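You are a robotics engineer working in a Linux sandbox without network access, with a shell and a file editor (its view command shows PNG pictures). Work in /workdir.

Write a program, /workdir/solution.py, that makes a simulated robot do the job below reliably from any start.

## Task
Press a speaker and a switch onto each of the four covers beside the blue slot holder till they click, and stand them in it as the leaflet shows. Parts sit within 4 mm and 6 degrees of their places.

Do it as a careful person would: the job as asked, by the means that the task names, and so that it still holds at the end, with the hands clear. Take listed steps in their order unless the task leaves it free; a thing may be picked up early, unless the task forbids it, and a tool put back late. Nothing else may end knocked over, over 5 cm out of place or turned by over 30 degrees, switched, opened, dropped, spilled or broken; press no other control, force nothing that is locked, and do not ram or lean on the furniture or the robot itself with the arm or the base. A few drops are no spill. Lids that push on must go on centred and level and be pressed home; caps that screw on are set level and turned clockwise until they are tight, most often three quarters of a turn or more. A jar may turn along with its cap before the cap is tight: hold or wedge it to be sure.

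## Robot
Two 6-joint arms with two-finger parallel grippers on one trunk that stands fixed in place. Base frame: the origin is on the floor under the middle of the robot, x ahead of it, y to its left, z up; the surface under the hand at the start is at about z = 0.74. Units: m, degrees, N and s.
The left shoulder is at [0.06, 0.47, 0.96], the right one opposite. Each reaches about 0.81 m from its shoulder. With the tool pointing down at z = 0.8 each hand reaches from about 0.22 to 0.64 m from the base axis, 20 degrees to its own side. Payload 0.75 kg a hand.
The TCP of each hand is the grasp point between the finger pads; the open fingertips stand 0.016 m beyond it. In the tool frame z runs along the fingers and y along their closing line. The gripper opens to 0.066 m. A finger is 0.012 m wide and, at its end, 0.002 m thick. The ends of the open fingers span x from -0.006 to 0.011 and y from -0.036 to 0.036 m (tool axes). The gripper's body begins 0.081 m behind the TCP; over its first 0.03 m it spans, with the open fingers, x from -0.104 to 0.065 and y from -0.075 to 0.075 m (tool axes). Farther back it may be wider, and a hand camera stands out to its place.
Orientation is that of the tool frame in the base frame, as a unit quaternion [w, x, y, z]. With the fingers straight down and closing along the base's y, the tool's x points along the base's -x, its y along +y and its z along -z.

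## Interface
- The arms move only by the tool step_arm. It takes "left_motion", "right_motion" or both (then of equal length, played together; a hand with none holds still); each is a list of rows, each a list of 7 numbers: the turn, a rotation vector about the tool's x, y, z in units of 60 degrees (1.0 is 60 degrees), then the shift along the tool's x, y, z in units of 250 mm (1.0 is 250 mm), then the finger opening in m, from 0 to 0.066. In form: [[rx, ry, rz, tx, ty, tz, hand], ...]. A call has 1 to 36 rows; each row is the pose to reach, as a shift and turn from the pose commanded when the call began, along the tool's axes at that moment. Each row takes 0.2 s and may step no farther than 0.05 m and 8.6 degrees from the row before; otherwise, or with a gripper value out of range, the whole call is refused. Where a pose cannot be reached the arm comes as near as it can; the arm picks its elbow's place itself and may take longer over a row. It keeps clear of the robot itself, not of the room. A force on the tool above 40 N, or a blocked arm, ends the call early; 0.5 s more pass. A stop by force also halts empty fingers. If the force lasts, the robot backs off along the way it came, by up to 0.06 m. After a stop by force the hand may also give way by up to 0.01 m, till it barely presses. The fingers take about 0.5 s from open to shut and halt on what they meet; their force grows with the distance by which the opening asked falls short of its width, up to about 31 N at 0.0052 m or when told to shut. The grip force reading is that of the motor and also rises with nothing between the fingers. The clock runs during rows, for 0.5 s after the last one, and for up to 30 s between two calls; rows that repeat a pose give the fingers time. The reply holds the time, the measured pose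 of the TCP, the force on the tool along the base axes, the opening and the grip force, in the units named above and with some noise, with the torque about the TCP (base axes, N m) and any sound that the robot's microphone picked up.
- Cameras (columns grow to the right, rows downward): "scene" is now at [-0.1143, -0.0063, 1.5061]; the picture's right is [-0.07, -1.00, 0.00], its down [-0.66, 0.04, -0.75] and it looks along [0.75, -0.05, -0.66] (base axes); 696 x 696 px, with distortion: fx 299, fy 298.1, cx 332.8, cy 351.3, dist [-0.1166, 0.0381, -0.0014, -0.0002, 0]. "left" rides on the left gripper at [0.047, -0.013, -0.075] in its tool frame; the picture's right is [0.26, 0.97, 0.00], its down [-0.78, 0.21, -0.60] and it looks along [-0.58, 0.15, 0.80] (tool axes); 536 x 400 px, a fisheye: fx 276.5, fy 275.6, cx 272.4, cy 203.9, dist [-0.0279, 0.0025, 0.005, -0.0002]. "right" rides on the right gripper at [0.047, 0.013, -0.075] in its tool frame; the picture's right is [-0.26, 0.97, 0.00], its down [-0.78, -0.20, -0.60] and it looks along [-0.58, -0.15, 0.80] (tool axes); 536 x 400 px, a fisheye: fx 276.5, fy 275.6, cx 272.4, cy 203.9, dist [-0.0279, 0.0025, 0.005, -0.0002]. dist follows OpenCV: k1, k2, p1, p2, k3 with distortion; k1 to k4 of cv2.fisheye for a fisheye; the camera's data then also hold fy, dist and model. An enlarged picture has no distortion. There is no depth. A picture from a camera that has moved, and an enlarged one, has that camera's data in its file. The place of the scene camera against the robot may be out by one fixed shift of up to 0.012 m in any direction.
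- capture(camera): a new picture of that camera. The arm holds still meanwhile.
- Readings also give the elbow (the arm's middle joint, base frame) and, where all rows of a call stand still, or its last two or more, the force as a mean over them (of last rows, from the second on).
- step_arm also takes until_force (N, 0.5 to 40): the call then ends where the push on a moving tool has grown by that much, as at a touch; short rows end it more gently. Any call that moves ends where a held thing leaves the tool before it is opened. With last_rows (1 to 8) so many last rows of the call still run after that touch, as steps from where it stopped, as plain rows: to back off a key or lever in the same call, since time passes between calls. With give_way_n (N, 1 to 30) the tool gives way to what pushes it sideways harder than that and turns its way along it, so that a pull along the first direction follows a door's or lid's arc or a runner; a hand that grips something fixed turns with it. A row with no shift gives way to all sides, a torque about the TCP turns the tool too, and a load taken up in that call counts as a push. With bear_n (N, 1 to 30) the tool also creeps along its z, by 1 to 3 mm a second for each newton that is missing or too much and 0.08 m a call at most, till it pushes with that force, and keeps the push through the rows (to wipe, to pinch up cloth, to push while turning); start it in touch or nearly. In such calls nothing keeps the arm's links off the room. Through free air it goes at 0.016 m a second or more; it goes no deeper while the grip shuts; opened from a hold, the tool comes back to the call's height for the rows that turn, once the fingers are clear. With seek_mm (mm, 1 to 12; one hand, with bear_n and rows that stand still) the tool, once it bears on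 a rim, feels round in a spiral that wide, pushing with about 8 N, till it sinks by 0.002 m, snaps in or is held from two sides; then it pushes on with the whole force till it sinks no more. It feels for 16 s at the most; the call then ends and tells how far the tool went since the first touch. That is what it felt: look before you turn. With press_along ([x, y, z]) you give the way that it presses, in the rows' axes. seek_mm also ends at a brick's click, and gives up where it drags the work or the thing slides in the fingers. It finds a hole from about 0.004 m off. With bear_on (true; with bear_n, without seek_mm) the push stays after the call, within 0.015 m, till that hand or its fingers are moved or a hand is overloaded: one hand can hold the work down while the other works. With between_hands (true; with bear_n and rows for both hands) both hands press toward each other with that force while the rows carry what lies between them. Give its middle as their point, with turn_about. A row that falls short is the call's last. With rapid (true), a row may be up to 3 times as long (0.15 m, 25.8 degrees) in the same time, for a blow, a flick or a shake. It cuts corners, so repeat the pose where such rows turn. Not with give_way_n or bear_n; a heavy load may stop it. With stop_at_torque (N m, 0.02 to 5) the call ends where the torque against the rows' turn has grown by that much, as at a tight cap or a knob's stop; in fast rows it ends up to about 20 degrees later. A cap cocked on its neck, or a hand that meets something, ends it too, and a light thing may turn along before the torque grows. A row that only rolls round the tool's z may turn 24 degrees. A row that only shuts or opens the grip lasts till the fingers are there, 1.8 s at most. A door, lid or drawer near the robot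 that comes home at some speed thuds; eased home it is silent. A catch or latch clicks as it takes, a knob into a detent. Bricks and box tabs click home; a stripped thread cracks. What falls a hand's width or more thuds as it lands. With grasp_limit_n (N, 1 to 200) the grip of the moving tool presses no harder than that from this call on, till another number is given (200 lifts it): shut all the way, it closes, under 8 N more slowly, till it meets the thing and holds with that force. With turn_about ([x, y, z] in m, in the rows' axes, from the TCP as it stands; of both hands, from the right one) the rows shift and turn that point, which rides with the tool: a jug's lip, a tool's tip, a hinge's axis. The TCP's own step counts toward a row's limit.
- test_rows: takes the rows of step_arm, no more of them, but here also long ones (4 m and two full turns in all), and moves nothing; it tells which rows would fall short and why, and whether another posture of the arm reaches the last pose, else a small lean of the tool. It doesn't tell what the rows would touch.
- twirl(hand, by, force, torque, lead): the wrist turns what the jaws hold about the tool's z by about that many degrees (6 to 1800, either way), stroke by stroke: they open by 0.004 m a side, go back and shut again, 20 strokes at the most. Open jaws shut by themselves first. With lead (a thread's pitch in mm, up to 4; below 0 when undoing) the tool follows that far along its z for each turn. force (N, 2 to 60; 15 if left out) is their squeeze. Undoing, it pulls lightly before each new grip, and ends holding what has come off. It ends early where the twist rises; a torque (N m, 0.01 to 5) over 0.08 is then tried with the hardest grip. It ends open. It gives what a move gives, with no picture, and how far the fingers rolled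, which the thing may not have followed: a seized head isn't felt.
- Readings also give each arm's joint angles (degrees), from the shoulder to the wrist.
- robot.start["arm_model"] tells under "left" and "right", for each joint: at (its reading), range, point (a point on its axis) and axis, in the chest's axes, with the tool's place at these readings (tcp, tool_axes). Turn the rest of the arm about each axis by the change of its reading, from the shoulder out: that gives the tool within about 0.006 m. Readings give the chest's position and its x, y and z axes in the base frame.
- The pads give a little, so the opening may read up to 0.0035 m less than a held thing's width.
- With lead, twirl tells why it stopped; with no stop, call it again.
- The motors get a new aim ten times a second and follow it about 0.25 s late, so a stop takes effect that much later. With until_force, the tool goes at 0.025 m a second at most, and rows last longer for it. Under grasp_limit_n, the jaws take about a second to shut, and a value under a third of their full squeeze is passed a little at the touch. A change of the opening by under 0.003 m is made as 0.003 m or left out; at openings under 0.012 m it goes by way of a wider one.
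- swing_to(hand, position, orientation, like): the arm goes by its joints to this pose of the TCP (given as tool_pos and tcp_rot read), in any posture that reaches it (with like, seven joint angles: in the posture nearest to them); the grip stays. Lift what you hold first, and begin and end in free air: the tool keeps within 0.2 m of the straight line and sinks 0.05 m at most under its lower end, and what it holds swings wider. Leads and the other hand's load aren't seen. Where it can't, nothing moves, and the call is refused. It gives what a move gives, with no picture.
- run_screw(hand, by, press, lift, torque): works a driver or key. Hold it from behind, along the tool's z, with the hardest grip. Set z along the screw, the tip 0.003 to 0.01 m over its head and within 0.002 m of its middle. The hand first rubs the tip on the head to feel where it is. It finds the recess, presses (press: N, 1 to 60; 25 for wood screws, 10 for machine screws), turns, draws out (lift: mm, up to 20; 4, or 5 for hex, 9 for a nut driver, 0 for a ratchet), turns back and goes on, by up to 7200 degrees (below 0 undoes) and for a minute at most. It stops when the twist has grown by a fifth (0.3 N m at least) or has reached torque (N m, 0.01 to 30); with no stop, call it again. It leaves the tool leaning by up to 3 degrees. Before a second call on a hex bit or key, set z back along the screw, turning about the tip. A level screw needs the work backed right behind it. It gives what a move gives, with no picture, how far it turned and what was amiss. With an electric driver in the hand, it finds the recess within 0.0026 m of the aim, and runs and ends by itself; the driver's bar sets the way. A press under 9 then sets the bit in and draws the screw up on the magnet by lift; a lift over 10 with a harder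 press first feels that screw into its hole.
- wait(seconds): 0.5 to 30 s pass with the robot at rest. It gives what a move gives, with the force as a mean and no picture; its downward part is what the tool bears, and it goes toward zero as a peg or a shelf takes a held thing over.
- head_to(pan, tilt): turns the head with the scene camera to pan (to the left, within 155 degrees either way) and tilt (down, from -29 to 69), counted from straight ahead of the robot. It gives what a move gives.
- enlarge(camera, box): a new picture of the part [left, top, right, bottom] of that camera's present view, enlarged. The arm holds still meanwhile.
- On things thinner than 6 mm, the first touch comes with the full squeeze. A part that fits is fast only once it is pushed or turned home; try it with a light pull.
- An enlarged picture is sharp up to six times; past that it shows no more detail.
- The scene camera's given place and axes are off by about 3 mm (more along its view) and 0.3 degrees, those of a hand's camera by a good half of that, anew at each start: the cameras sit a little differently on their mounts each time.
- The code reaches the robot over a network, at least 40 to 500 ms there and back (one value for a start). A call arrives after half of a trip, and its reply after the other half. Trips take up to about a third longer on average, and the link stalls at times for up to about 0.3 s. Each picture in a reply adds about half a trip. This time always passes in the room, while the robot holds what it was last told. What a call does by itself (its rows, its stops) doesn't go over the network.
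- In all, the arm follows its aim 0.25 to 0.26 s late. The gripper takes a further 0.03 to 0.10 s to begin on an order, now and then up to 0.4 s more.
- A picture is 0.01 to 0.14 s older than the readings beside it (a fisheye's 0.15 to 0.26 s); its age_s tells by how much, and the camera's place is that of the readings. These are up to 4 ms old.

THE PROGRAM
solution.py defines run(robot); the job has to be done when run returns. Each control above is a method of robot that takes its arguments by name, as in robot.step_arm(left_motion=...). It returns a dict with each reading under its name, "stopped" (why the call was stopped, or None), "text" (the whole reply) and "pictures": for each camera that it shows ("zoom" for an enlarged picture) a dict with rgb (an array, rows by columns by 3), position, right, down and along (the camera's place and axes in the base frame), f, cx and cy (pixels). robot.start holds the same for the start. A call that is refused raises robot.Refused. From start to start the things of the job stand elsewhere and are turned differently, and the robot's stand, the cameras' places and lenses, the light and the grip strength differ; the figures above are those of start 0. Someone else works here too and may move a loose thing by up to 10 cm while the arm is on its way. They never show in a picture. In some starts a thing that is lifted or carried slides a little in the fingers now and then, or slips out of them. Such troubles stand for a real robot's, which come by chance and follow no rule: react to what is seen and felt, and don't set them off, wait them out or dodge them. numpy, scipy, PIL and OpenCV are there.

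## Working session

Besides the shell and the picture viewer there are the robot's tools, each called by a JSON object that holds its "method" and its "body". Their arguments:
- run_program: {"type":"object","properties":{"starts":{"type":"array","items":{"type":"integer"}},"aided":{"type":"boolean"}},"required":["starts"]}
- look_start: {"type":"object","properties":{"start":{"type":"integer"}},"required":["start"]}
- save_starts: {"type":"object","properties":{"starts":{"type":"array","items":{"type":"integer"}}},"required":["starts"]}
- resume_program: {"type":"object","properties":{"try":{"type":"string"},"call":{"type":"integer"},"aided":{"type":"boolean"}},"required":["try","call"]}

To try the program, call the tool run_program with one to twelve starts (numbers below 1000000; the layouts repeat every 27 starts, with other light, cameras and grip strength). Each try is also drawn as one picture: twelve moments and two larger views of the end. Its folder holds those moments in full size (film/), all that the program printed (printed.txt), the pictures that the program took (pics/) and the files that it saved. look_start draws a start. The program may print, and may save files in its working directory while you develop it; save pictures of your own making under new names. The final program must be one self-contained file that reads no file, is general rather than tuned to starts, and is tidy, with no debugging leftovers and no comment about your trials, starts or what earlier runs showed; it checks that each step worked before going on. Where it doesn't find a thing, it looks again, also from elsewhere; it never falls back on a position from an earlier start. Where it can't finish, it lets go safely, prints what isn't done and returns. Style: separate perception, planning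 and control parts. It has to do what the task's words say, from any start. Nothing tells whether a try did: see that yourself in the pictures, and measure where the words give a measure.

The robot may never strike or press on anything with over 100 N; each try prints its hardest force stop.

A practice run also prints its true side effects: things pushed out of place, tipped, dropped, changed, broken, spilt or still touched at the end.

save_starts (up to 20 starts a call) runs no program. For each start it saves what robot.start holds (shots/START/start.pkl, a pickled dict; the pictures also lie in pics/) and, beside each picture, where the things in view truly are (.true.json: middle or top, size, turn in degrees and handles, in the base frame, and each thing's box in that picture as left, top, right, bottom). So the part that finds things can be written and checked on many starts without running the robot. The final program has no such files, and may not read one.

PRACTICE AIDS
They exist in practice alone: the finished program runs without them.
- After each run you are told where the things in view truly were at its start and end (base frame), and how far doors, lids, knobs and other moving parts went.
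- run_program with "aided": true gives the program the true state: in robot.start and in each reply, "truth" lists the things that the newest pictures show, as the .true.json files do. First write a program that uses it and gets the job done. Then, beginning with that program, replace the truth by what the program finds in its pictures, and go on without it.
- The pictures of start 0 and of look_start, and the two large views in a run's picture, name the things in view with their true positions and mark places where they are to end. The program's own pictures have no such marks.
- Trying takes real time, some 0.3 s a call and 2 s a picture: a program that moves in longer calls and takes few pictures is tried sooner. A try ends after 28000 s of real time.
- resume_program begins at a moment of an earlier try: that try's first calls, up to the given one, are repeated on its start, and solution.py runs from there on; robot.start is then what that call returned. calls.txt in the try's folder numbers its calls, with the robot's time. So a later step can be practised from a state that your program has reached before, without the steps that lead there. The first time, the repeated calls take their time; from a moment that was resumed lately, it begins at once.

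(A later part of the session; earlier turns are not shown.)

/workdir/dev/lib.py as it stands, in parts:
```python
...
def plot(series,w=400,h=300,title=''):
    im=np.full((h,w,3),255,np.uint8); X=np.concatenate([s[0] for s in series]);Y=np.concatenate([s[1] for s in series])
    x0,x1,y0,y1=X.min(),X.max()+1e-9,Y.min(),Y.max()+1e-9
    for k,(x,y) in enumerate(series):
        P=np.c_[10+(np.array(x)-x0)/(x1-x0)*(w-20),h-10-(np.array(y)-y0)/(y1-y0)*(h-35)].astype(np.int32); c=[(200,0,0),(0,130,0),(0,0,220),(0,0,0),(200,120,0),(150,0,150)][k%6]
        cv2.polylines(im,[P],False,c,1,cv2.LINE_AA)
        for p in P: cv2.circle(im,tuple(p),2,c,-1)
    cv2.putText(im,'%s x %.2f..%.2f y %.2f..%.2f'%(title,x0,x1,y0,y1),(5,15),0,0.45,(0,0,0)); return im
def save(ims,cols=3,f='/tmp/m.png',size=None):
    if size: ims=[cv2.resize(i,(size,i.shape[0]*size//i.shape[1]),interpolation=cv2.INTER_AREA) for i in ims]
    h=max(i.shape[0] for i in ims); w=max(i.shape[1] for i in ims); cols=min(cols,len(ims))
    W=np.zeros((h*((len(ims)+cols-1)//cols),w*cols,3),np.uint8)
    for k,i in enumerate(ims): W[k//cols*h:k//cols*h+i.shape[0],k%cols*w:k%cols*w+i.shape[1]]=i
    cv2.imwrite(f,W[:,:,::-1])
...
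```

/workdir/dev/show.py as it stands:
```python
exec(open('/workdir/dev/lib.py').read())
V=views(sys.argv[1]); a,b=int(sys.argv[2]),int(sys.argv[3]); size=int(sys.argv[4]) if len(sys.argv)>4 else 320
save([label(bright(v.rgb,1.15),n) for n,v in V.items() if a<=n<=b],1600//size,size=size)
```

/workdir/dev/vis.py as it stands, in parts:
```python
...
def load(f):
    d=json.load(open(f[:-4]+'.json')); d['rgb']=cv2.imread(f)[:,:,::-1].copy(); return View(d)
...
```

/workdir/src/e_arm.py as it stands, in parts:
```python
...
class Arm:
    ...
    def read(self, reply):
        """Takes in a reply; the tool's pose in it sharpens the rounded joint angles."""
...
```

```bash
cd /workdir && cat runs/016_start27/log.txt | cut -c1-150; cat > dev/a5.py <<'E'
exec(open('dev/lib.py').read())
LOG,V=pickle.load(open('runs/016_start27/log.pkl','rb')); L=LOG[-117:]; k=0; ims=[]
for j,n in ((5,5),(4,6),(3,4),(2,8),(1,10),(0,6)):
    D=L[k:k+3*n]; k+=3*n; c=np.array([D[0]['c0']]+[d['C'][-1] for d in D]); q=np.array([D[0]['q0']]+[d['q'] for d in D]); t=np.arange(len(c))
    ims.append(plot([(t,q[:,i]-c[0,i]) if i==j else (t,q[:,i]-q[0,i]) for i in (1,2,4,0,3,5)]+[(t,c[:,j]-c[0,j])],520,400,'J%d'%(j+1)))
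save(ims,3)
E
python3 dev/a5.py; cp /tmp/m.png /tmp/a.png; python3 dev/show.py 016_start27 0 300 400; python3 -c "
import cv2,numpy as np
a=cv2.imread('/tmp/a.png');b=cv2.imread('/tmp/m.png');c=np.zeros((400,1560,3),np.uint8);c[:,:b.shape[1]]=b;cv2.imwrite('/tmp/m.png',np.vstack([a,c]))"
```

```text
[167 195s] 3 [ 7.1 -8.8 -1.1] [ 0.31 -0.08 10.85]
[168 196s] 6 [ 4.8 -8.7 -0.9] [ 0.95  0.25 10.26]
[169 197s] 9 [-0.7  1.  -0.7] [ 1.74  1.43 10.1 ]
[170 198s] 12 [-5.1  5.7 -0.1] [3.21 2.   9.74]
[171 199s] 16 [-0.5 -0.2  1.7] [3.22 1.91 9.25]
[172 200s] 20 [ 1.2 -2.9  3.3] [4.77 3.05 6.56]
[173 201s] 25 [-0.6 -0.3  6.3] [6.05 4.05 4.46]
[174 202s] 30 [ 3.2 -4.9  8.6] [5.4  4.3  2.99]
[178 205s] kept pressed
```

View /tmp/m.png

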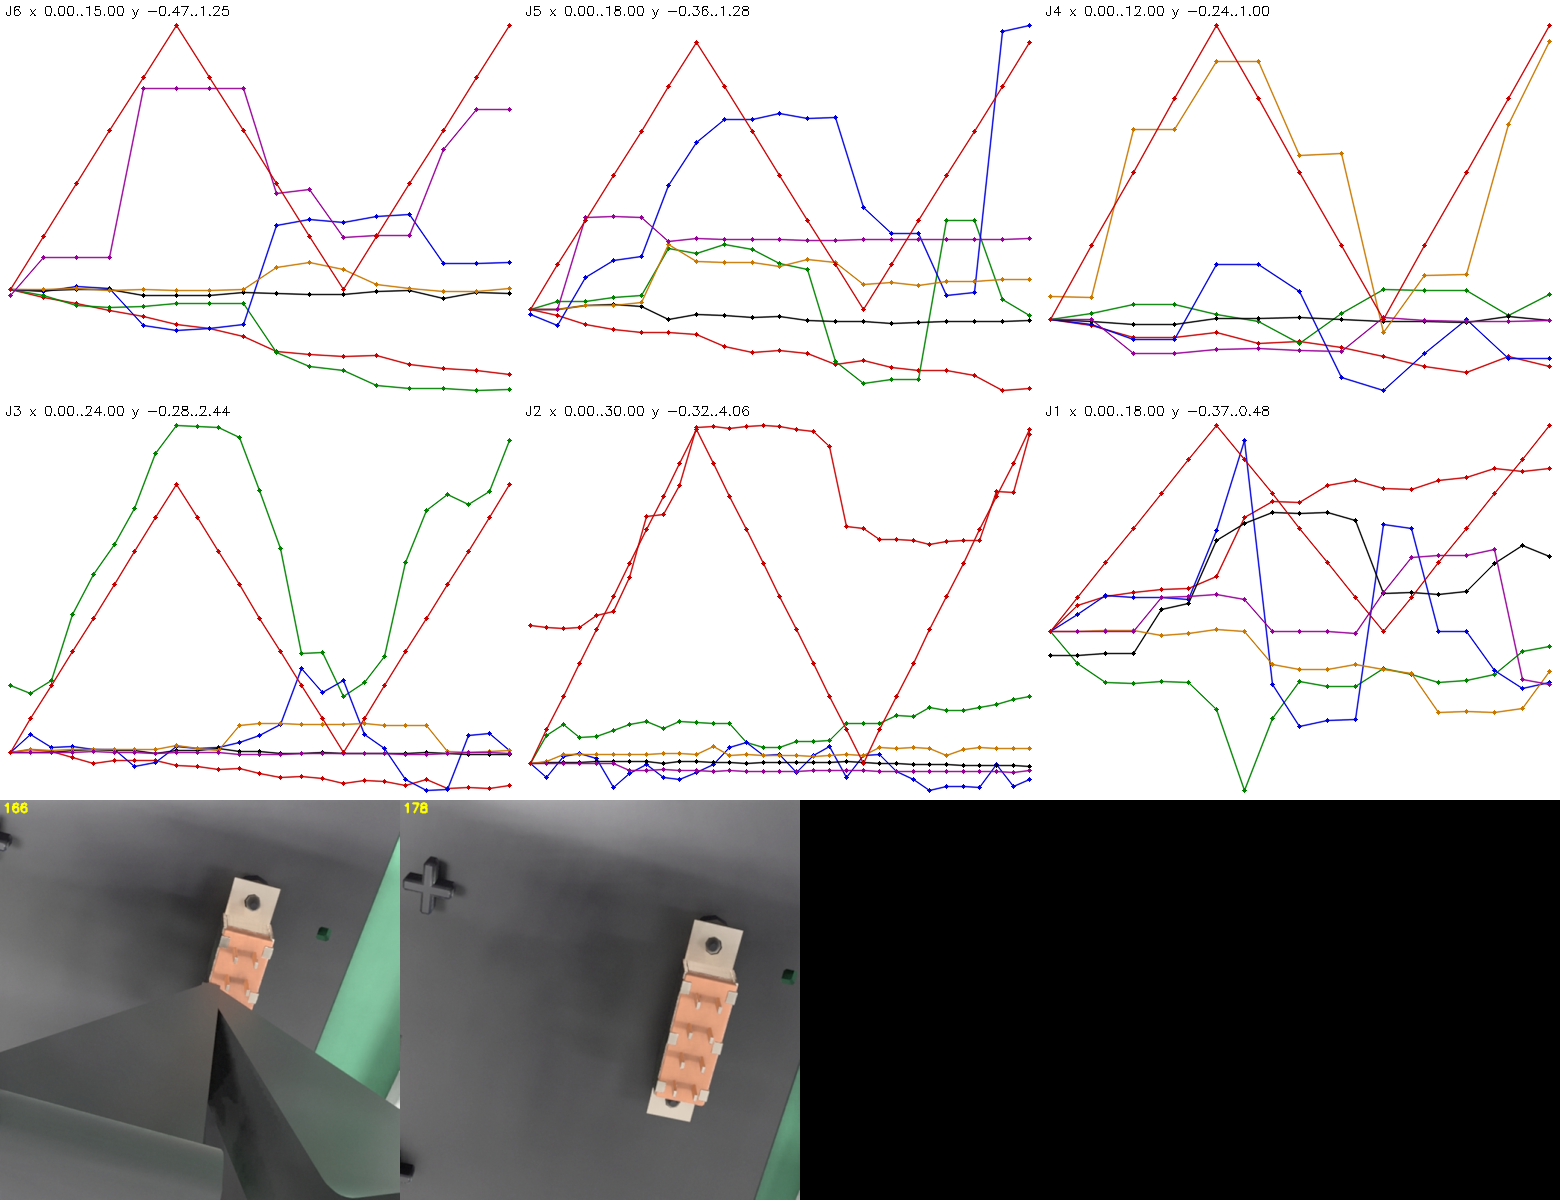

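```bash
cd /workdir && ls && wc -l src/*.py dev/*.py && cat src/a_geometry.py src/e_arm.py
```

```text
__pycache__
dev
mk.sh
pics
runs
shots
solution.py
src
start0
   157 src/a_geometry.py
   311 src/b_vision.py
   151 src/c_models.py
   189 src/d_finding.py
   241 src/e_arm.py
    57 src/f_calibration.py
    15 src/g_planning.py
    64 src/h_task.py
    11 dev/a1.py
     5 dev/a2.py
     9 dev/a3.py
    10 dev/a4.py
     6 dev/a5.py
    33 dev/arm.py
    33 dev/base.py
    54 dev/cal1.py
    28 dev/cal2.py
    42 dev/cal3.py
    49 dev/cal4.py
    35 dev/ctl0.py
    27 dev/e1.py
    15 dev/e2.py
    32 dev/e3.py
    38 dev/e4.py
    45 dev/e5.py
     8 dev/g1.py
    10 dev/g2.py
     9 dev/g3.py
    10 dev/g4.py
    32 dev/g5.py
     5 dev/g6.py
    11 dev/g7.py
    35 dev/geo.py
    53 dev/harness.py
    35 dev/kin.py
    36 dev/lib.py
    45 dev/m1.py
    13 dev/mont.py
     3 dev/show.py
    16 dev/t2.py
     9 dev/t3.py
     5 dev/t4.py
    12 dev/t5.py
     9 dev/t6.py
    31 dev/t7.py
    13 dev/t_survey.py
    22 dev/tv.py
    79 dev/vis.py
    45 dev/x1.py
    33 dev/x2.py
     8 dev/x3.py
     8 dev/x4.py
    31 dev/x5.py
    31 dev/x6.py
    14 dev/x7.py
    18 dev/x8.py
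    11 dev/x9.py
  2357 total
"""Fits a speaker and a switch to each of four covers and stands the covers in the slot holder."""
import itertools

import cv2
import numpy as np
from numpy.lib.stride_tricks import sliding_window_view
from scipy.ndimage import gaussian_filter1d, map_coordinates
from scipy.optimize import least_squares
from scipy.sparse import csr_matrix

# ======================================================================================
# Geometry. Lengths are in mm and angles in degrees; a pose is a 4 x 4 matrix.
# ======================================================================================

TABLE = 740.0
SIDES = ("left", "right")


def rot(vector):
    return cv2.Rodrigues(np.radians(np.asarray(vector, float)))[0]


def rotvec(R):
    R = R[:3, :3]
    w = np.array([R[2, 1] - R[1, 2], R[0, 2] - R[2, 0], R[1, 0] - R[0, 1]]) / 2
    s, c = np.linalg.norm(w), (np.trace(R) - 1) / 2
    if c < -0.99:
        return np.degrees(cv2.Rodrigues(np.ascontiguousarray(R))[0].ravel())
    return np.degrees(w * (np.arctan2(s, c) / s if s > 1e-12 else 1.0))


def pose(R=None, p=(0, 0, 0)):
    T = np.eye(4)
    if R is not None:
        T[:3, :3] = R[:3, :3]
    T[:3, 3] = p
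    return T


def shift(x=0.0, y=0.0, z=0.0):
    return pose(None, (x, y, z))


def turn(x=0.0, y=0.0, z=0.0):
    return pose(rot((x, y, z)))


def step(x):
    return pose(rot(x[3:6]), x[:3])


def unstep(T):
    return np.r_[T[:3, 3], rotvec(T)]


def inv(T):
    return pose(T[:3, :3].T, -T[:3, :3].T @ T[:3, 3])


def apply(T, points):
    return np.asarray(points, float) @ T[:3, :3].T + T[:3, 3]


def blend(A, B, t):
    return pose(A[:3, :3] @ rot(t * rotvec(inv(A) @ B)), (1 - t) * A[:3, 3] + t * B[:3, 3])


def gap(A, B):
    """Distance and angle between two poses."""
    return np.linalg.norm(A[:3, 3] - B[:3, 3]), np.linalg.norm(rotvec(inv(A) @ B))


def unit(v):
    return v / (np.linalg.norm(v, axis=-1, keepdims=True) + 1e-12)


def square_up(M):
    u, _, vt = np.linalg.svd(np.asarray(M, float))
    return u @ vt


def flat(x, y, yaw, z=TABLE):
    return shift(x, y, z) @ turn(z=yaw)


def yaw_of(T):
    return np.degrees(np.arctan2(T[1, 0], T[0, 0]))


def wrap(angle):
    return (angle + 180.0) % 360.0 - 180.0


def from_quaternion(q):
    q = unit(np.asarray(q, float))
    return rot(unit(q[1:]) * 2 * np.degrees(np.arctan2(np.linalg.norm(q[1:]), q[0])))


def to_quaternion(T):
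    v = np.radians(rotvec(T))
    half = np.linalg.norm(v) / 2
    return [float(np.cos(half))] + [float(a) for a in unit(v) * np.sin(half)]


DOWN = turn(y=180)


def aim(p, yaw=0.0, lean=0.0):
    """Tool pose at p, fingers down, turned by yaw and leaning so that the fingers point ahead."""
    return shift(*p) @ turn(z=yaw) @ turn(y=-lean) @ DOWN


class Chain:
    """Kinematics of one six-joint arm."""
    USED = [0, 1, 3, 4, 5, 6]

    def __init__(self, model, chest):
        chest = 1000 * np.asarray(chest, float)
        self.at = np.array(model["at"], float)[self.USED]
        self.limits = np.array(model["range"], float)[self.USED]
        self.points = 1000 * np.array(model["point"], float)[self.USED] + chest
        self.axes = unit(np.array(model["axis"], float)[self.USED])
        self.tool = pose(square_up(np.array(model["tool_axes"]).T), 1000 * np.array(model["tcp"]) + chest)

    def joints(self, q):
        """The tool's pose, and each joint's axis and a point on it."""
        T, axes, points = np.eye(4), [], []
        for axis, point, angle in zip(self.axes, self.points, q - self.at):
            axes.append(T[:3, :3] @ axis)
            points.append(apply(T, point))
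            R = rot(axis * angle)
            T = T @ pose(R, point - R @ point)
        return T @ self.tool, np.array(axes), np.array(points)

    def forward(self, q):
        return self.joints(q)[0]

    def jacobian(self, q):
        T, axes, points = self.joints(q)
        return T, np.vstack([np.radians(np.cross(axes, T[:3, 3] - points)).T, axes.T])

    def inverse(self, target, q):
        """Joint angles for a pose, nearest to q; None where it is out of reach."""
        q = np.array(q, float)
        for _ in range(40):
            T, J = self.jacobian(q)
            error = np.r_[target[:3, 3] - T[:3, 3], rotvec(target[:3, :3] @ T[:3, :3].T)]
            if np.abs(error).max() < 1e-3:
                return q
            change = np.linalg.solve(J.T @ J + 1e-4 * np.eye(6), J.T @ error)
            q += change * min(1.0, 20 / np.abs(change).max())
        return None

    def room(self, q):
        """Degrees left to the nearest joint limit."""
        return np.minimum(q - self.limits[:, 0], self.limits[:, 1] - q).min()

# ======================================================================================
# Control: one arm with its gripper and camera. Poses are true ones, not those of the readings.
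# ======================================================================================

class Trouble(Exception):
    """A step did not work."""


class Stopped(Trouble):
    """A move was ended early by the robot."""


OPEN = 66.0
STIFFNESS = np.array([43.0, 284.0, 284.0, 10.4, 37.0, 10.4])     # of the joints, N m per radian


class Arm:
    def __init__(self, robot, side):
        self.robot, self.side = robot, side
        self.sign = 1 if side == "left" else -1
        self.chain = Chain(robot.start["arm_model"][side], robot.start["chest position"])
        self.shoulder = self.chain.points[1]
        self.offsets, self.base = np.zeros(6), np.eye(4)
        self.read(robot.start)
        self.lens = View(robot.start["pictures"][side])
        self.mount = inv(self.tool) @ self.lens.T
        self.command, self.asked_opening = self.q.copy(), self.opening
        self.heading = np.zeros(6)

    # ---- readings

    def read(self, reply):
        """Takes in a reply; the tool's pose in it sharpens the rounded joint angles."""
        def value(name):
            return np.array(reply[f"{self.side}_{name}"], float)

        q, T = value("joint angles")[Chain.USED], pose(from_quaternion(value("tcp_rot")), 1000 * value("tool_pos"))
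        reached, J = self.chain.jacobian(q)
        error = np.r_[T[:3, 3] - reached[:3, 3], rotvec(T[:3, :3] @ reached[:3, :3].T)]
        self.q = q + np.linalg.solve(J.T @ J + 4 * np.eye(6), J.T @ error)
        self.opening = 1000 * float(value("opening"))
        self.force = value("mean force" if f"{self.side}_mean force" in reply else "ft_force")

    def place(self, q):
        return self.base @ self.chain.forward(q + self.offsets)

    @property
    def tool(self):
        return self.place(self.q)

    def bearing(self, point):
        return np.degrees(np.arctan2(point[1] - self.shoulder[1], point[0] - self.shoulder[0]))

    def look(self, point, span):
        """An enlarged picture, about `span` mm wide at that point."""
        self.lens.T = self.tool @ self.mount
        size = np.array(self.lens.rgb.shape[1::-1])
        half = min(self.lens.f[0] * span / 2 / np.linalg.norm(point - self.lens.eye), size[1] / 2)
        middle = np.clip(self.lens.pixels(np.asarray(point, float)), half, size - half)
        box = [int(a) for a in np.r_[middle - half, middle + half]]
        view = View(self.robot.enlarge(camera=self.side, box=box)["pictures"]["zoom"])
        view.T = self.tool @ self.mount
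        view.screens = [solid.grown(0.5).placed(self.tool) for solid in finger_solids(self.opening)]
        return view

    # ---- kinematics

    def solve(self, T, near):
        q = self.chain.inverse(inv(self.base) @ T, near + self.offsets)
        return None if q is None else q - self.offsets

    def posture(self, T, near=None):
        """The elbow-up joint angles for a pose that lie nearest to `near`; None if there are none."""
        near = self.q if near is None else near
        for bend in (70, -40):
            q = self.solve(T, np.array([-self.bearing(T[:3, 3]), 20, 80, 0, bend, 0]))
            if q is not None:
                options = [wrap(q), wrap(q * (1, 1, 1, 1, -1, 1) + (0, 0, 0, 180, 0, 180))]
                options = [self.solve(T, o) for o in options if self.chain.room(o) > 3 and abs(o[3]) < 135]
                options = [o for o in options if o is not None and o[2] > 12]
                if options:
                    return min(options, key=lambda o: np.abs(o - near).sum() + abs(o[3]))
        return None

    def line(self, T, q, pace):
        """Joint angles along the straight line from the posture q to the pose T."""
        start, path = self.place(q), []
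        distance, angle = gap(start, T)
        for t in easing(max(distance / pace, angle * 3 / pace)):
            q = self.solve(blend(start, T, t), q)
            if q is None or self.chain.room(q) < 1:
                raise Trouble(f"the {self.side} arm cannot reach {T[:3, 3].round()}")
            path.append(q)
        return path

    def sweep(self, goal, q, pace):
        """Joint angles evenly from the posture q to the posture `goal`."""
        distance = gap(self.place(q), self.place(goal))[0]
        return [q + t * (goal - q) for t in easing(max(distance / pace, np.abs(goal - q).max() * 3 / pace))]

    @staticmethod
    def play_of(q):
        """How far the command must lie from a joint to move it backward and forward."""
        return (np.array([-0.12, -1.85 - 0.023 * q[1], -0.7, -0.1, -0.1, -0.05]),
                np.array([0.14, -0.25, 0.0, 0.1, 0.1, 0.05]))

    # ---- moves

    def send(self, commands, **options):
        """Plays joint commands as rows; gives the robot's replies as one text."""
        fine = [self.command]
        for command in commands:
            distance, angle = gap(self.chain.forward(fine[-1]), self.chain.forward(command))
            fine += list(np.linspace(fine[-1], command, 2 + int(max(distance / 110, angle / 20)))[1:])
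        text = ""
        for first in range(1, len(fine), 36):
            origin = inv(self.chain.forward(self.command))
            poses = [origin @ self.chain.forward(c) for c in fine[first:first + 36]]
            rows = [[float(a) for a in np.r_[rotvec(T) / 60, T[:3, 3] / 250, self.asked_opening / 1000]] for T in poses]
            rapid = (np.array([gap(a, b) for a, b in zip([np.eye(4)] + poses, poses)]) > (48, 8.3)).any()
            reply = self.robot.step_arm(**{f"{self.side}_motion": rows}, rapid=bool(rapid), **options)
            self.read(reply)
            self.command = fine[first:first + 36][-1]
            text += reply["text"]
            if reply["stopped"]:
                self.command = self.q.copy()
                raise Stopped(f"{self.side} arm: {reply['stopped']}")
        return text

    def lead(self, path):
        """Commands that make the joints follow a path in spite of their friction."""
        commands, command, before = [], self.command, self.q
        for k, q in enumerate(path):
            low, high = self.play_of(q)
            way = np.sign(q - before) * (np.abs(q - before) > 0.01)
            ahead = np.where(way > 0, high, low)
            taken_up = np.where(way != 0, before + ahead, command)
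            if k == 0 and np.abs(taken_up - command).max() > 0.8:
                commands.append(taken_up)
            command, before = np.where(way != 0, q + ahead, command), q
            self.heading = np.where(way != 0, way, self.heading)
            commands.append(command)
        return commands

    def follow(self, path):
        self.send(self.lead(path))

    def move(self, *poses, pace=35):
        """Along straight lines through the poses, `pace` mm a row at most."""
        path = [self.q]
        for T in poses:
            path += self.line(T, path[-1], pace)
        self.follow(path[1:])

    def travel(self, T, height, pace=50, goal=None):
        """To a pose by way of free air: up to `height`, across by the joints, and down."""
        def raised(T):
            return shift(z=max(0, height - T[2, 3])) @ T

        goal = self.posture(T) if goal is None else goal
        if goal is None:
            raise Trouble(f"the {self.side} arm cannot reach {T[:3, 3].round()}")
        up = [self.q] + self.line(raised(self.tool), self.q, pace)
        down = self.line(raised(T), goal, pace)[::-1] + [goal]
        self.follow(up[1:] + self.sweep(down[0], up[-1], pace) + down[1:])

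    def swing(self, T):
        """By the robot's own joint move, which also makes the commanded pose known."""
        q = self.posture(T)
        command = q + np.mean(self.play_of(q), 0)
        aimed = self.chain.forward(command)
        self.read(self.robot.swing_to(hand=self.side, position=[float(a) for a in aimed[:3, 3] / 1000],
                                      orientation=to_quaternion(aimed),
                                      like=[float(a) for a in np.insert(q, 2, 0)]))
        self.command, self.heading = command, np.zeros(6)

    def inner_command(self):
        """The joint command that the robot holds: its wrist settles a little off the turn asked."""
        aimed, command = self.chain.forward(self.command)[:3, 3], np.r_[self.command[:3], self.q[3:]]
        for _ in range(2):
            T, J = self.chain.jacobian(command)
            command[:3] += np.linalg.solve(J[:3, :3], aimed - T[:3, 3])
        return command

    def nudge(self, goal, point=TIP):
        """A short shift, with no turn asked, that brings a point of the tool to the goal."""
        inner = self.inner_command()
        low, high = self.play_of(self.q)
        lag = inner - self.q
        low = np.where((self.heading < 0) & (lag < low + 0.3) | (lag < low), lag, low)
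        high = np.where((self.heading > 0) & (lag > high - 0.3) | (lag > high), lag, high)
        low[3:] = high[3:] = 0
        rates = np.linalg.inv(self.chain.jacobian(inner)[1])[:, :3]

        def outcome(by):
            return np.clip(self.q, inner + rates @ by - high, inner + rates @ by - low)

        wanted = goal - apply(self.tool, point)
        by = least_squares(lambda by: np.r_[apply(self.place(outcome(by)), point) - goal, 0.03 * (by - wanted)],
                           wanted, x_scale=5.0).x
        start, before = self.chain.forward(self.command), self.q
        count = 1 + int(np.linalg.norm(by) / 3)
        self.send([self.chain.inverse(shift(*by * (k + 1) / count) @ start, self.command) for k in range(count)])
        self.heading = np.where(np.abs(self.q - before) > 0.03, np.sign(self.q - before), self.heading)

    def creep(self, goal, way, tolerance, point=TIP, stride=2.2, touch=4.0):
        """Brings a point of the tool to the goal along `way`, in short steps; False where it meets something."""
        free = self.force @ way
        for _ in range(int(max(0, (goal - apply(self.tool, point)) @ way) / stride) + 3):
            error = goal - apply(self.tool, point)
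            if np.linalg.norm(error) < tolerance:
                break
            self.nudge(goal - way * max(0, error @ way - stride), point)
            if free - self.force @ way > touch:
                return False
        return True

    def approach(self, T, start, tolerance=0.3, point=TIP, way=None):
        """Comes to a pose along the fingers, creeping over the last `start` mm."""
        way = T[:3, 2] if way is None else way
        self.move(shift(*(-start * way)) @ T, pace=20)
        return self.creep(apply(T, point), way, tolerance, point)

    def pushing(self, force):
        """The change of the joint command that makes the resting tool push with that force."""
        return np.degrees(np.degrees(self.chain.jacobian(self.q)[1][:3].T @ force) / 1000 / STIFFNESS)

    def grip(self, opening, limit=200):
        self.asked_opening = opening
        self.send([self.command], grasp_limit_n=limit)


def easing(rows):
    """Fractions of a way that takes about so many rows at full pace, with a gentle start and end."""
    count = int(np.ceil(rows))
    if rows < 0.15:
        return np.ones(1)
    speeds = np.r_[0.4, np.ones(count), 0.45, 0.12]
    return np.cumsum(speeds) / speeds.sum()
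```

```bash
cd /workdir && cat src/b_vision.py
```

```text
# ======================================================================================
# Perception, part 1: cameras and the fitting of edge models to pictures.
# ======================================================================================

class View:
    """A picture with its lens and the pose T of its camera."""

    def __init__(self, data):
        self.rgb = np.asarray(data["rgb"], np.float32)[..., :3]
        self.f = np.array([data["f"], data.get("fy", data["f"])], float)
        self.c = np.array([data["cx"], data["cy"]], float) - 0.5
        self.lens = data.get("model")
        self.dist = np.array(data.get("dist", []), float)
        axes = square_up(np.array([data["right"], data["down"], data["along"]]).T)
        self.T = pose(axes, 1000 * np.array(data["position"], float))
        self.screens = []

    @property
    def eye(self):
        return self.T[:3, 3]

    def pixels(self, points):
        X = apply(inv(self.T), points)
        if self.lens == "fisheye":
            r = np.hypot(X[..., 0], X[..., 1]) + 1e-9
            t = np.arctan2(r, X[..., 2])
            xy = X[..., :2] * (t * np.polyval(np.r_[self.dist[::-1], 1], t * t) / r)[..., None]
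        else:
            xy = X[..., :2] / np.maximum(X[..., 2:], 0.1)
            if self.dist.any():
                k1, k2, p1, p2, k3 = self.dist
                x, y = xy[..., 0], xy[..., 1]
                r2 = x * x + y * y
                g = 1 + r2 * (k1 + r2 * (k2 + r2 * k3))
                xy = np.stack([x * g + 2 * p1 * x * y + p2 * (r2 + 2 * x * x),
                               y * g + p1 * (r2 + 2 * y * y) + 2 * p2 * x * y], -1)
        return xy * self.f + self.c

    def rays(self, pixels):
        """Directions through the pixels of a picture without distortion."""
        xy = (np.asarray(pixels, float) - self.c) / self.f
        return unit(np.concatenate([xy, np.ones_like(xy[..., :1])], -1)) @ self.T[:3, :3].T

    def on_level(self, pixels, z):
        rays = self.rays(pixels)
        return self.eye + rays * (z - self.eye[2]) / rays[..., 2:]

    def shows(self, points, border=3):
        """Which points lie in the picture with none of the screens before them."""
        uv = self.pixels(points)
        seen = ((uv > border) & (uv < np.array(self.rgb.shape[1::-1]) - 1 - border)).all(-1)
        seen &= apply(inv(self.T), points)[..., 2] > 5
        for screen in self.screens:
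            seen &= ~screen.hides(self.eye, points)
        return seen

    def colours(self, pixels):
        return np.stack([sample(self.rgb[..., k], pixels) for k in range(3)], -1)

    def rectified(self, T, xs, ys):
        """The picture as it lies on the xy plane of the pose T."""
        grid = np.stack(np.broadcast_arrays(xs[None, :], ys[:, None], 0.0), -1)
        uv = self.pixels(apply(T, grid)).astype(np.float32)
        return cv2.remap(self.rgb, uv[..., 0], uv[..., 1], cv2.INTER_LINEAR)


def sample(image, pixels):
    return map_coordinates(image, [pixels[..., 1], pixels[..., 0]], order=1, mode="nearest")


class Solid:
    """A convex body: all points with normals . point <= offsets."""

    def __init__(self, normals, offsets):
        self.normals, self.offsets = np.asarray(normals, float), np.asarray(offsets, float)

    @staticmethod
    def box(low, high):
        return Solid(np.vstack([np.eye(3), -np.eye(3)]), np.r_[high, -np.asarray(low, float)])

    @staticmethod
    def disc(centre, radius, z0, z1):
        normals = circle((0, 0, 0), 1.0, 16)[0]
        return Solid(np.vstack([normals, [0, 0, 1], [0, 0, -1]]), np.r_[normals[:, :2] @ centre + radius, z1, -z0])

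    def placed(self, T):
        normals = self.normals @ T[:3, :3].T
        return Solid(normals, self.offsets + normals @ T[:3, 3])

    def grown(self, by):
        return Solid(self.normals, self.offsets + by * np.linalg.norm(self.normals, axis=1))

    def distance(self, points):
        return ((points @ self.normals.T - self.offsets) / np.linalg.norm(self.normals, axis=1)).max(-1)

    def span(self, eye, directions):
        """Where the rays enter and leave the body, in lengths of their directions."""
        speed = directions @ self.normals.T
        t = (self.offsets - self.normals @ eye) / np.where(np.abs(speed) < 1e-9, 1e-9, speed)
        return np.where(speed <= -1e-9, t, 0).max(-1), np.where(speed > -1e-9, t, 1e9).min(-1)

    def hides(self, eye, points):
        enter, leave = self.span(eye, points - eye)
        return enter < np.minimum(leave, 1)


def segment(a, b, spacing):
    a, b = np.asarray(a, float), np.asarray(b, float)
    n = max(1, round(np.linalg.norm(b - a) / spacing))
    return a + (b - a) * ((np.arange(n) + 0.5) / n)[:, None], np.tile(unit(b - a), (n, 1))


def circle(centre, radius, n, start=0.0, end=360.0):
    a = np.radians(start + (end - start) * (np.arange(n) + 0.5) / n)
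    return (centre + radius * np.c_[np.cos(a), np.sin(a), 0 * a],
            np.c_[-np.sin(a), np.cos(a), 0 * a] * np.sign(end - start))


def join(parts):
    return tuple(np.vstack(column) for column in zip(*parts))


def distinct(points, tangents, eye, spacing):
    """The edge points that neither run toward the eye nor fall on another edge as seen from there."""
    axes = facing(eye)[:3, :2] @ (1, 1j)
    at, along = points @ axes * np.linalg.norm(eye) / np.linalg.norm(points - eye, axis=1), tangents @ axes
    kept = np.flatnonzero(np.abs(along) > 0.3)
    at, length, along = at[kept], np.abs(along[kept]), along[kept] / np.abs(along[kept])
    apart = (at[None] - at[:, None]) / along[:, None]
    same = ((np.abs(apart.imag) < 0.3 * spacing) & (np.abs(apart.real) < 0.6 * spacing * length[:, None])
            & (np.abs((along[None] / along[:, None]).imag) < 0.5))
    kept = kept[~np.triu(same, 1).any(0)]
    return points[kept], tangents[kept]


def greenness(rgb):
    return rgb[..., 1:2] - rgb[..., 0:1]


def blueness(rgb):
    return 200 * (rgb[..., 2:3] - rgb[..., 1:2]) / (rgb[..., 2:3] + rgb[..., 1:2] + 10)


def brightness(rgb):
    return rgb.mean(-1, keepdims=True)


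def colour(rgb):
    return rgb / np.sqrt(3)


def find_edges(view, points, tangents, reach, offset, channel=colour, polarity=0, least=4.0):
    """Looks across each model edge for the strongest step in the picture.

    Polarity +1 asks for a rise toward the outside of an outline that runs anticlockwise.
    Gives the pixels found, the directions across the edges, and the steps (0 where none).
    """
    uv = view.pixels(points) + offset
    along = unit(view.pixels(points + 0.05 * tangents) + offset - uv)
    across = np.c_[-along[:, 1], along[:, 0]]
    steps = np.arange(-reach - 3, reach + 3.01, 0.5)
    lines = uv[:, None] + steps[:, None] * across[:, None]
    profile = channel(np.mean([view.colours(lines + s * along[:, None]) for s in (-1.3, 0, 1.3)], 0))
    slope = 2 * gaussian_filter1d(profile, 2, axis=1, order=1, mode="nearest")
    slope = polarity * slope[..., 0] if polarity else np.linalg.norm(slope, axis=-1)
    peaks = (slope[:, 6:-6] >= slope[:, 5:-7]) & (slope[:, 6:-6] >= slope[:, 7:-5])
    merit = np.sqrt(np.maximum(slope[:, 6:-6], 0)) * peaks * (1 - 0.6 * (steps[6:-6] / reach) ** 2)
    rows, best = np.arange(len(uv)), merit.argmax(1) + 6
    a, b, c = (slope[rows, best + k] for k in (-1, 0, 1))
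    found = steps[best] + 0.25 * np.clip((a - c) / np.minimum(a - 2 * b + c, -1e-9), -1, 1)
    return uv + found[:, None] * across, across, b * (merit.max(1) > 0) * (b > least)


def edge_directions(image, faint=3.0):
    """The direction across the edge at each pixel, as a complex number of twice the angle and of length 0 to 1."""
    gx, gy = (cv2.Sobel(np.float32(image), cv2.CV_32F, *d, scale=0.125) for d in ((1, 0), (0, 1)))
    doubled = np.atleast_3d((gx + 1j * gy) ** 2).sum(-1)
    return np.complex64(doubled / (np.abs(doubled) + faint ** 2))


class EdgeMap:
    """The directions of a view's edges, blurred to `grain` pixels, for sliding a model over them."""

    def __init__(self, view, grain, channel=colour):
        self.view, self.grain = view, max(1.0, grain)
        image = channel(cv2.GaussianBlur(view.rgb, (0, 0), 0.5 * self.grain))
        self.directions = edge_directions(cv2.resize(image, None, fx=1 / self.grain, fy=1 / self.grain))

    def slide(self, model, T, reach):
        """Shifts the pose across the line of sight by up to `reach` mm to where the model's edges agree best.

        Gives the agreement (1 at the most) and that pose.
        """
        view = self.view
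        points, tangents = join([group[:2] for group in model(apply(inv(T), view.eye))])
        points, tangents = apply(T, points), tangents @ T[:3, :3].T
        seen = view.shows(points)
        if seen.sum() < 10:
            return 0.0, T
        uv = view.pixels(points[seen])
        along = unit(view.pixels(points[seen] + 0.05 * tangents[seen]) - uv) @ (1, 1j)
        scale = view.f[0] / self.grain / apply(inv(view.T), T[:3, 3])[2]
        n = int(np.ceil(reach * scale))
        windows = sliding_window_view(np.pad(self.directions, n + 1), (2 * n + 1, 2 * n + 1))
        u, v = np.int32((uv + 0.5) / self.grain + 1).T
        scores = -np.tensordot(np.complex64(along.conj() ** 2), windows[v, u], 1).real / len(u)
        row, column = np.unravel_index(scores.argmax(), scores.shape)
        return float(scores.max()), shift(*view.T[:3, :2] @ (column - n, row - n) / scale) @ T


def facing(direction):
    """A turn that takes z to the direction."""
    z = unit(np.asarray(direction, float))
    x = unit(np.cross((0.01, 0.02, 1) if abs(z[2]) < 0.9 else (1, 0, 0), z))
    return pose(np.c_[x, np.cross(z, x), z])


class Templates:
    """The edges of a small model as seen from all sides, for finding it however it lies."""

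    def __init__(self, model, middle, radius, grain, sides=220, rolls=32):
        self.grain, self.half = grain, int(radius / grain) + 1
        self.poses, cells, values = [], [], []
        for k in range(sides):
            z, a = (2 * k + 1) / sides - 1, 2.39996 * k
            side = inv(facing((np.sqrt(1 - z * z) * np.cos(a), np.sqrt(1 - z * z) * np.sin(a), z))) @ shift(*-middle)
            points, tangents = join([group[:2] for group in model(apply(inv(side), (0, 0, -140)))])
            points, tangents = apply(side, points)[:, :2] @ (1, 1j), (tangents @ side[:3, :3].T)[:, :2] @ (1, 1j)
            weights = -(tangents.conj() / (np.abs(tangents) + 1e-6)) ** 2 * np.abs(tangents)
            weights /= np.abs(weights).sum() ** 0.6 * 100 ** 0.4
            for roll in np.arange(rolls) * 360 / rolls:
                spin = np.exp(1j * np.radians(roll))
                at = np.round(points * spin / grain) + self.half * (1 + 1j)
                self.poses.append(turn(z=roll) @ side)
                cells.append(np.int32(at.imag * (2 * self.half + 1) + at.real))
                values.append(np.complex64(weights / spin ** 2))
        self.matrix = csr_matrix((np.concatenate(values), np.concatenate(cells), np.cumsum([0, *map(len, cells)])),
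                                 (len(cells), (2 * self.half + 1) ** 2))

    def search(self, view, point, reach, count):
        """The likeliest poses whose middle lies within `reach` mm of the point, unlike one another."""
        n, plane = int(reach / self.grain), shift(*point) @ facing(point - view.eye)
        fine = np.arange(-3 * (n + self.half) - 1, 3 * (n + self.half) + 2) * self.grain / 3
        image = cv2.GaussianBlur(colour(view.rectified(plane, fine, fine)), (0, 0), 1.2)[1::3, 1::3]
        windows = sliding_window_view(edge_directions(image), (2 * n + 1, 2 * n + 1)).reshape(-1, (2 * n + 1) ** 2)
        scores = (self.matrix @ windows).real
        found = []
        for k in np.argsort(-scores.max(1))[:40 * count]:
            row, column = divmod(scores[k].argmax(), 2 * n + 1)
            T = plane @ shift(self.grain * (column - n), self.grain * (row - n)) @ self.poses[k]
            if len(found) < count and all(np.any(np.greater(gap(T, other), (3, 22))) for other in found):
                found.append(T)
        return found


class Matches:
    """Edges of a model at the pose T, matched to one view.

    A model is a function of the eye's place that gives groups of
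    (points, tangents, channel, polarity, least step), all in the model's frame.
    """

    def __init__(self, view, model, T, reach, offset):
        self.view, self.looked = view, 0
        found = [(np.zeros((0, 3)), np.zeros((0, 2)), np.zeros((0, 2)))]
        for points, tangents, *how in model(apply(inv(T), view.eye)):
            seen = view.shows(apply(T, points))
            if seen.any():
                pixels, across, steps = find_edges(view, apply(T, points[seen]), tangents[seen] @ T[:3, :3].T,
                                                   reach, offset, *how)
                found.append((points[seen][steps > 0], pixels[steps > 0], across[steps > 0]))
                self.looked += seen.sum()
        self.points, self.pixels, self.across = join(found)

    def errors(self, T, offset):
        return ((self.view.pixels(apply(T, self.points)) + offset - self.pixels) * self.across).sum(1)


class Fit:
    """The pose T that brings a model's edges onto those in the views.

    `slack` tells how far the pose may lie from the guess, in mm along and degrees about the model's
    axes; `reaches` are the widths of the searches, and `play` how far each view may be off, in pixels.
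    """

    def __init__(self, views, model, guess, slack, reaches, play=0.0):
        slack = np.asarray(slack, float)
        x = np.zeros(6 + 2 * len(views))
        for reach in reaches:
            offsets = play * x[6:].reshape(-1, 2)
            self.matches = [Matches(view, model, guess @ step(x[:6] * slack), reach, offset)
                            for view, offset in zip(views, offsets)]

            def errors(x):
                T = guess @ step(x[:6] * slack)
                return np.concatenate([m.errors(T, play * own) for m, own in zip(self.matches, x[6:].reshape(-1, 2))])

            scale = max(0.3, reach / 5)
            for _ in range(4):
                e = errors(x)
                J = np.stack([(errors(x + 1e-3 * d) - e) * 1e3 for d in np.eye(len(x))], 1)
                weights = 1 / (scale ** 2 + e ** 2) / 4
                normal = J.T @ (J * weights[:, None]) + np.eye(len(x))
                x = x - np.linalg.solve(normal, J.T @ (e * weights) + x)
        self.T, self.offsets = guess @ step(x[:6] * slack), play * x[6:].reshape(-1, 2)
        self.hits = int((np.abs(errors(x)) < 0.7).sum())
        self.share = self.hits / max(1, sum(m.looked for m in self.matches))
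        self.covariance = np.linalg.inv(normal)[:6, :6] * np.outer(slack, slack)
```

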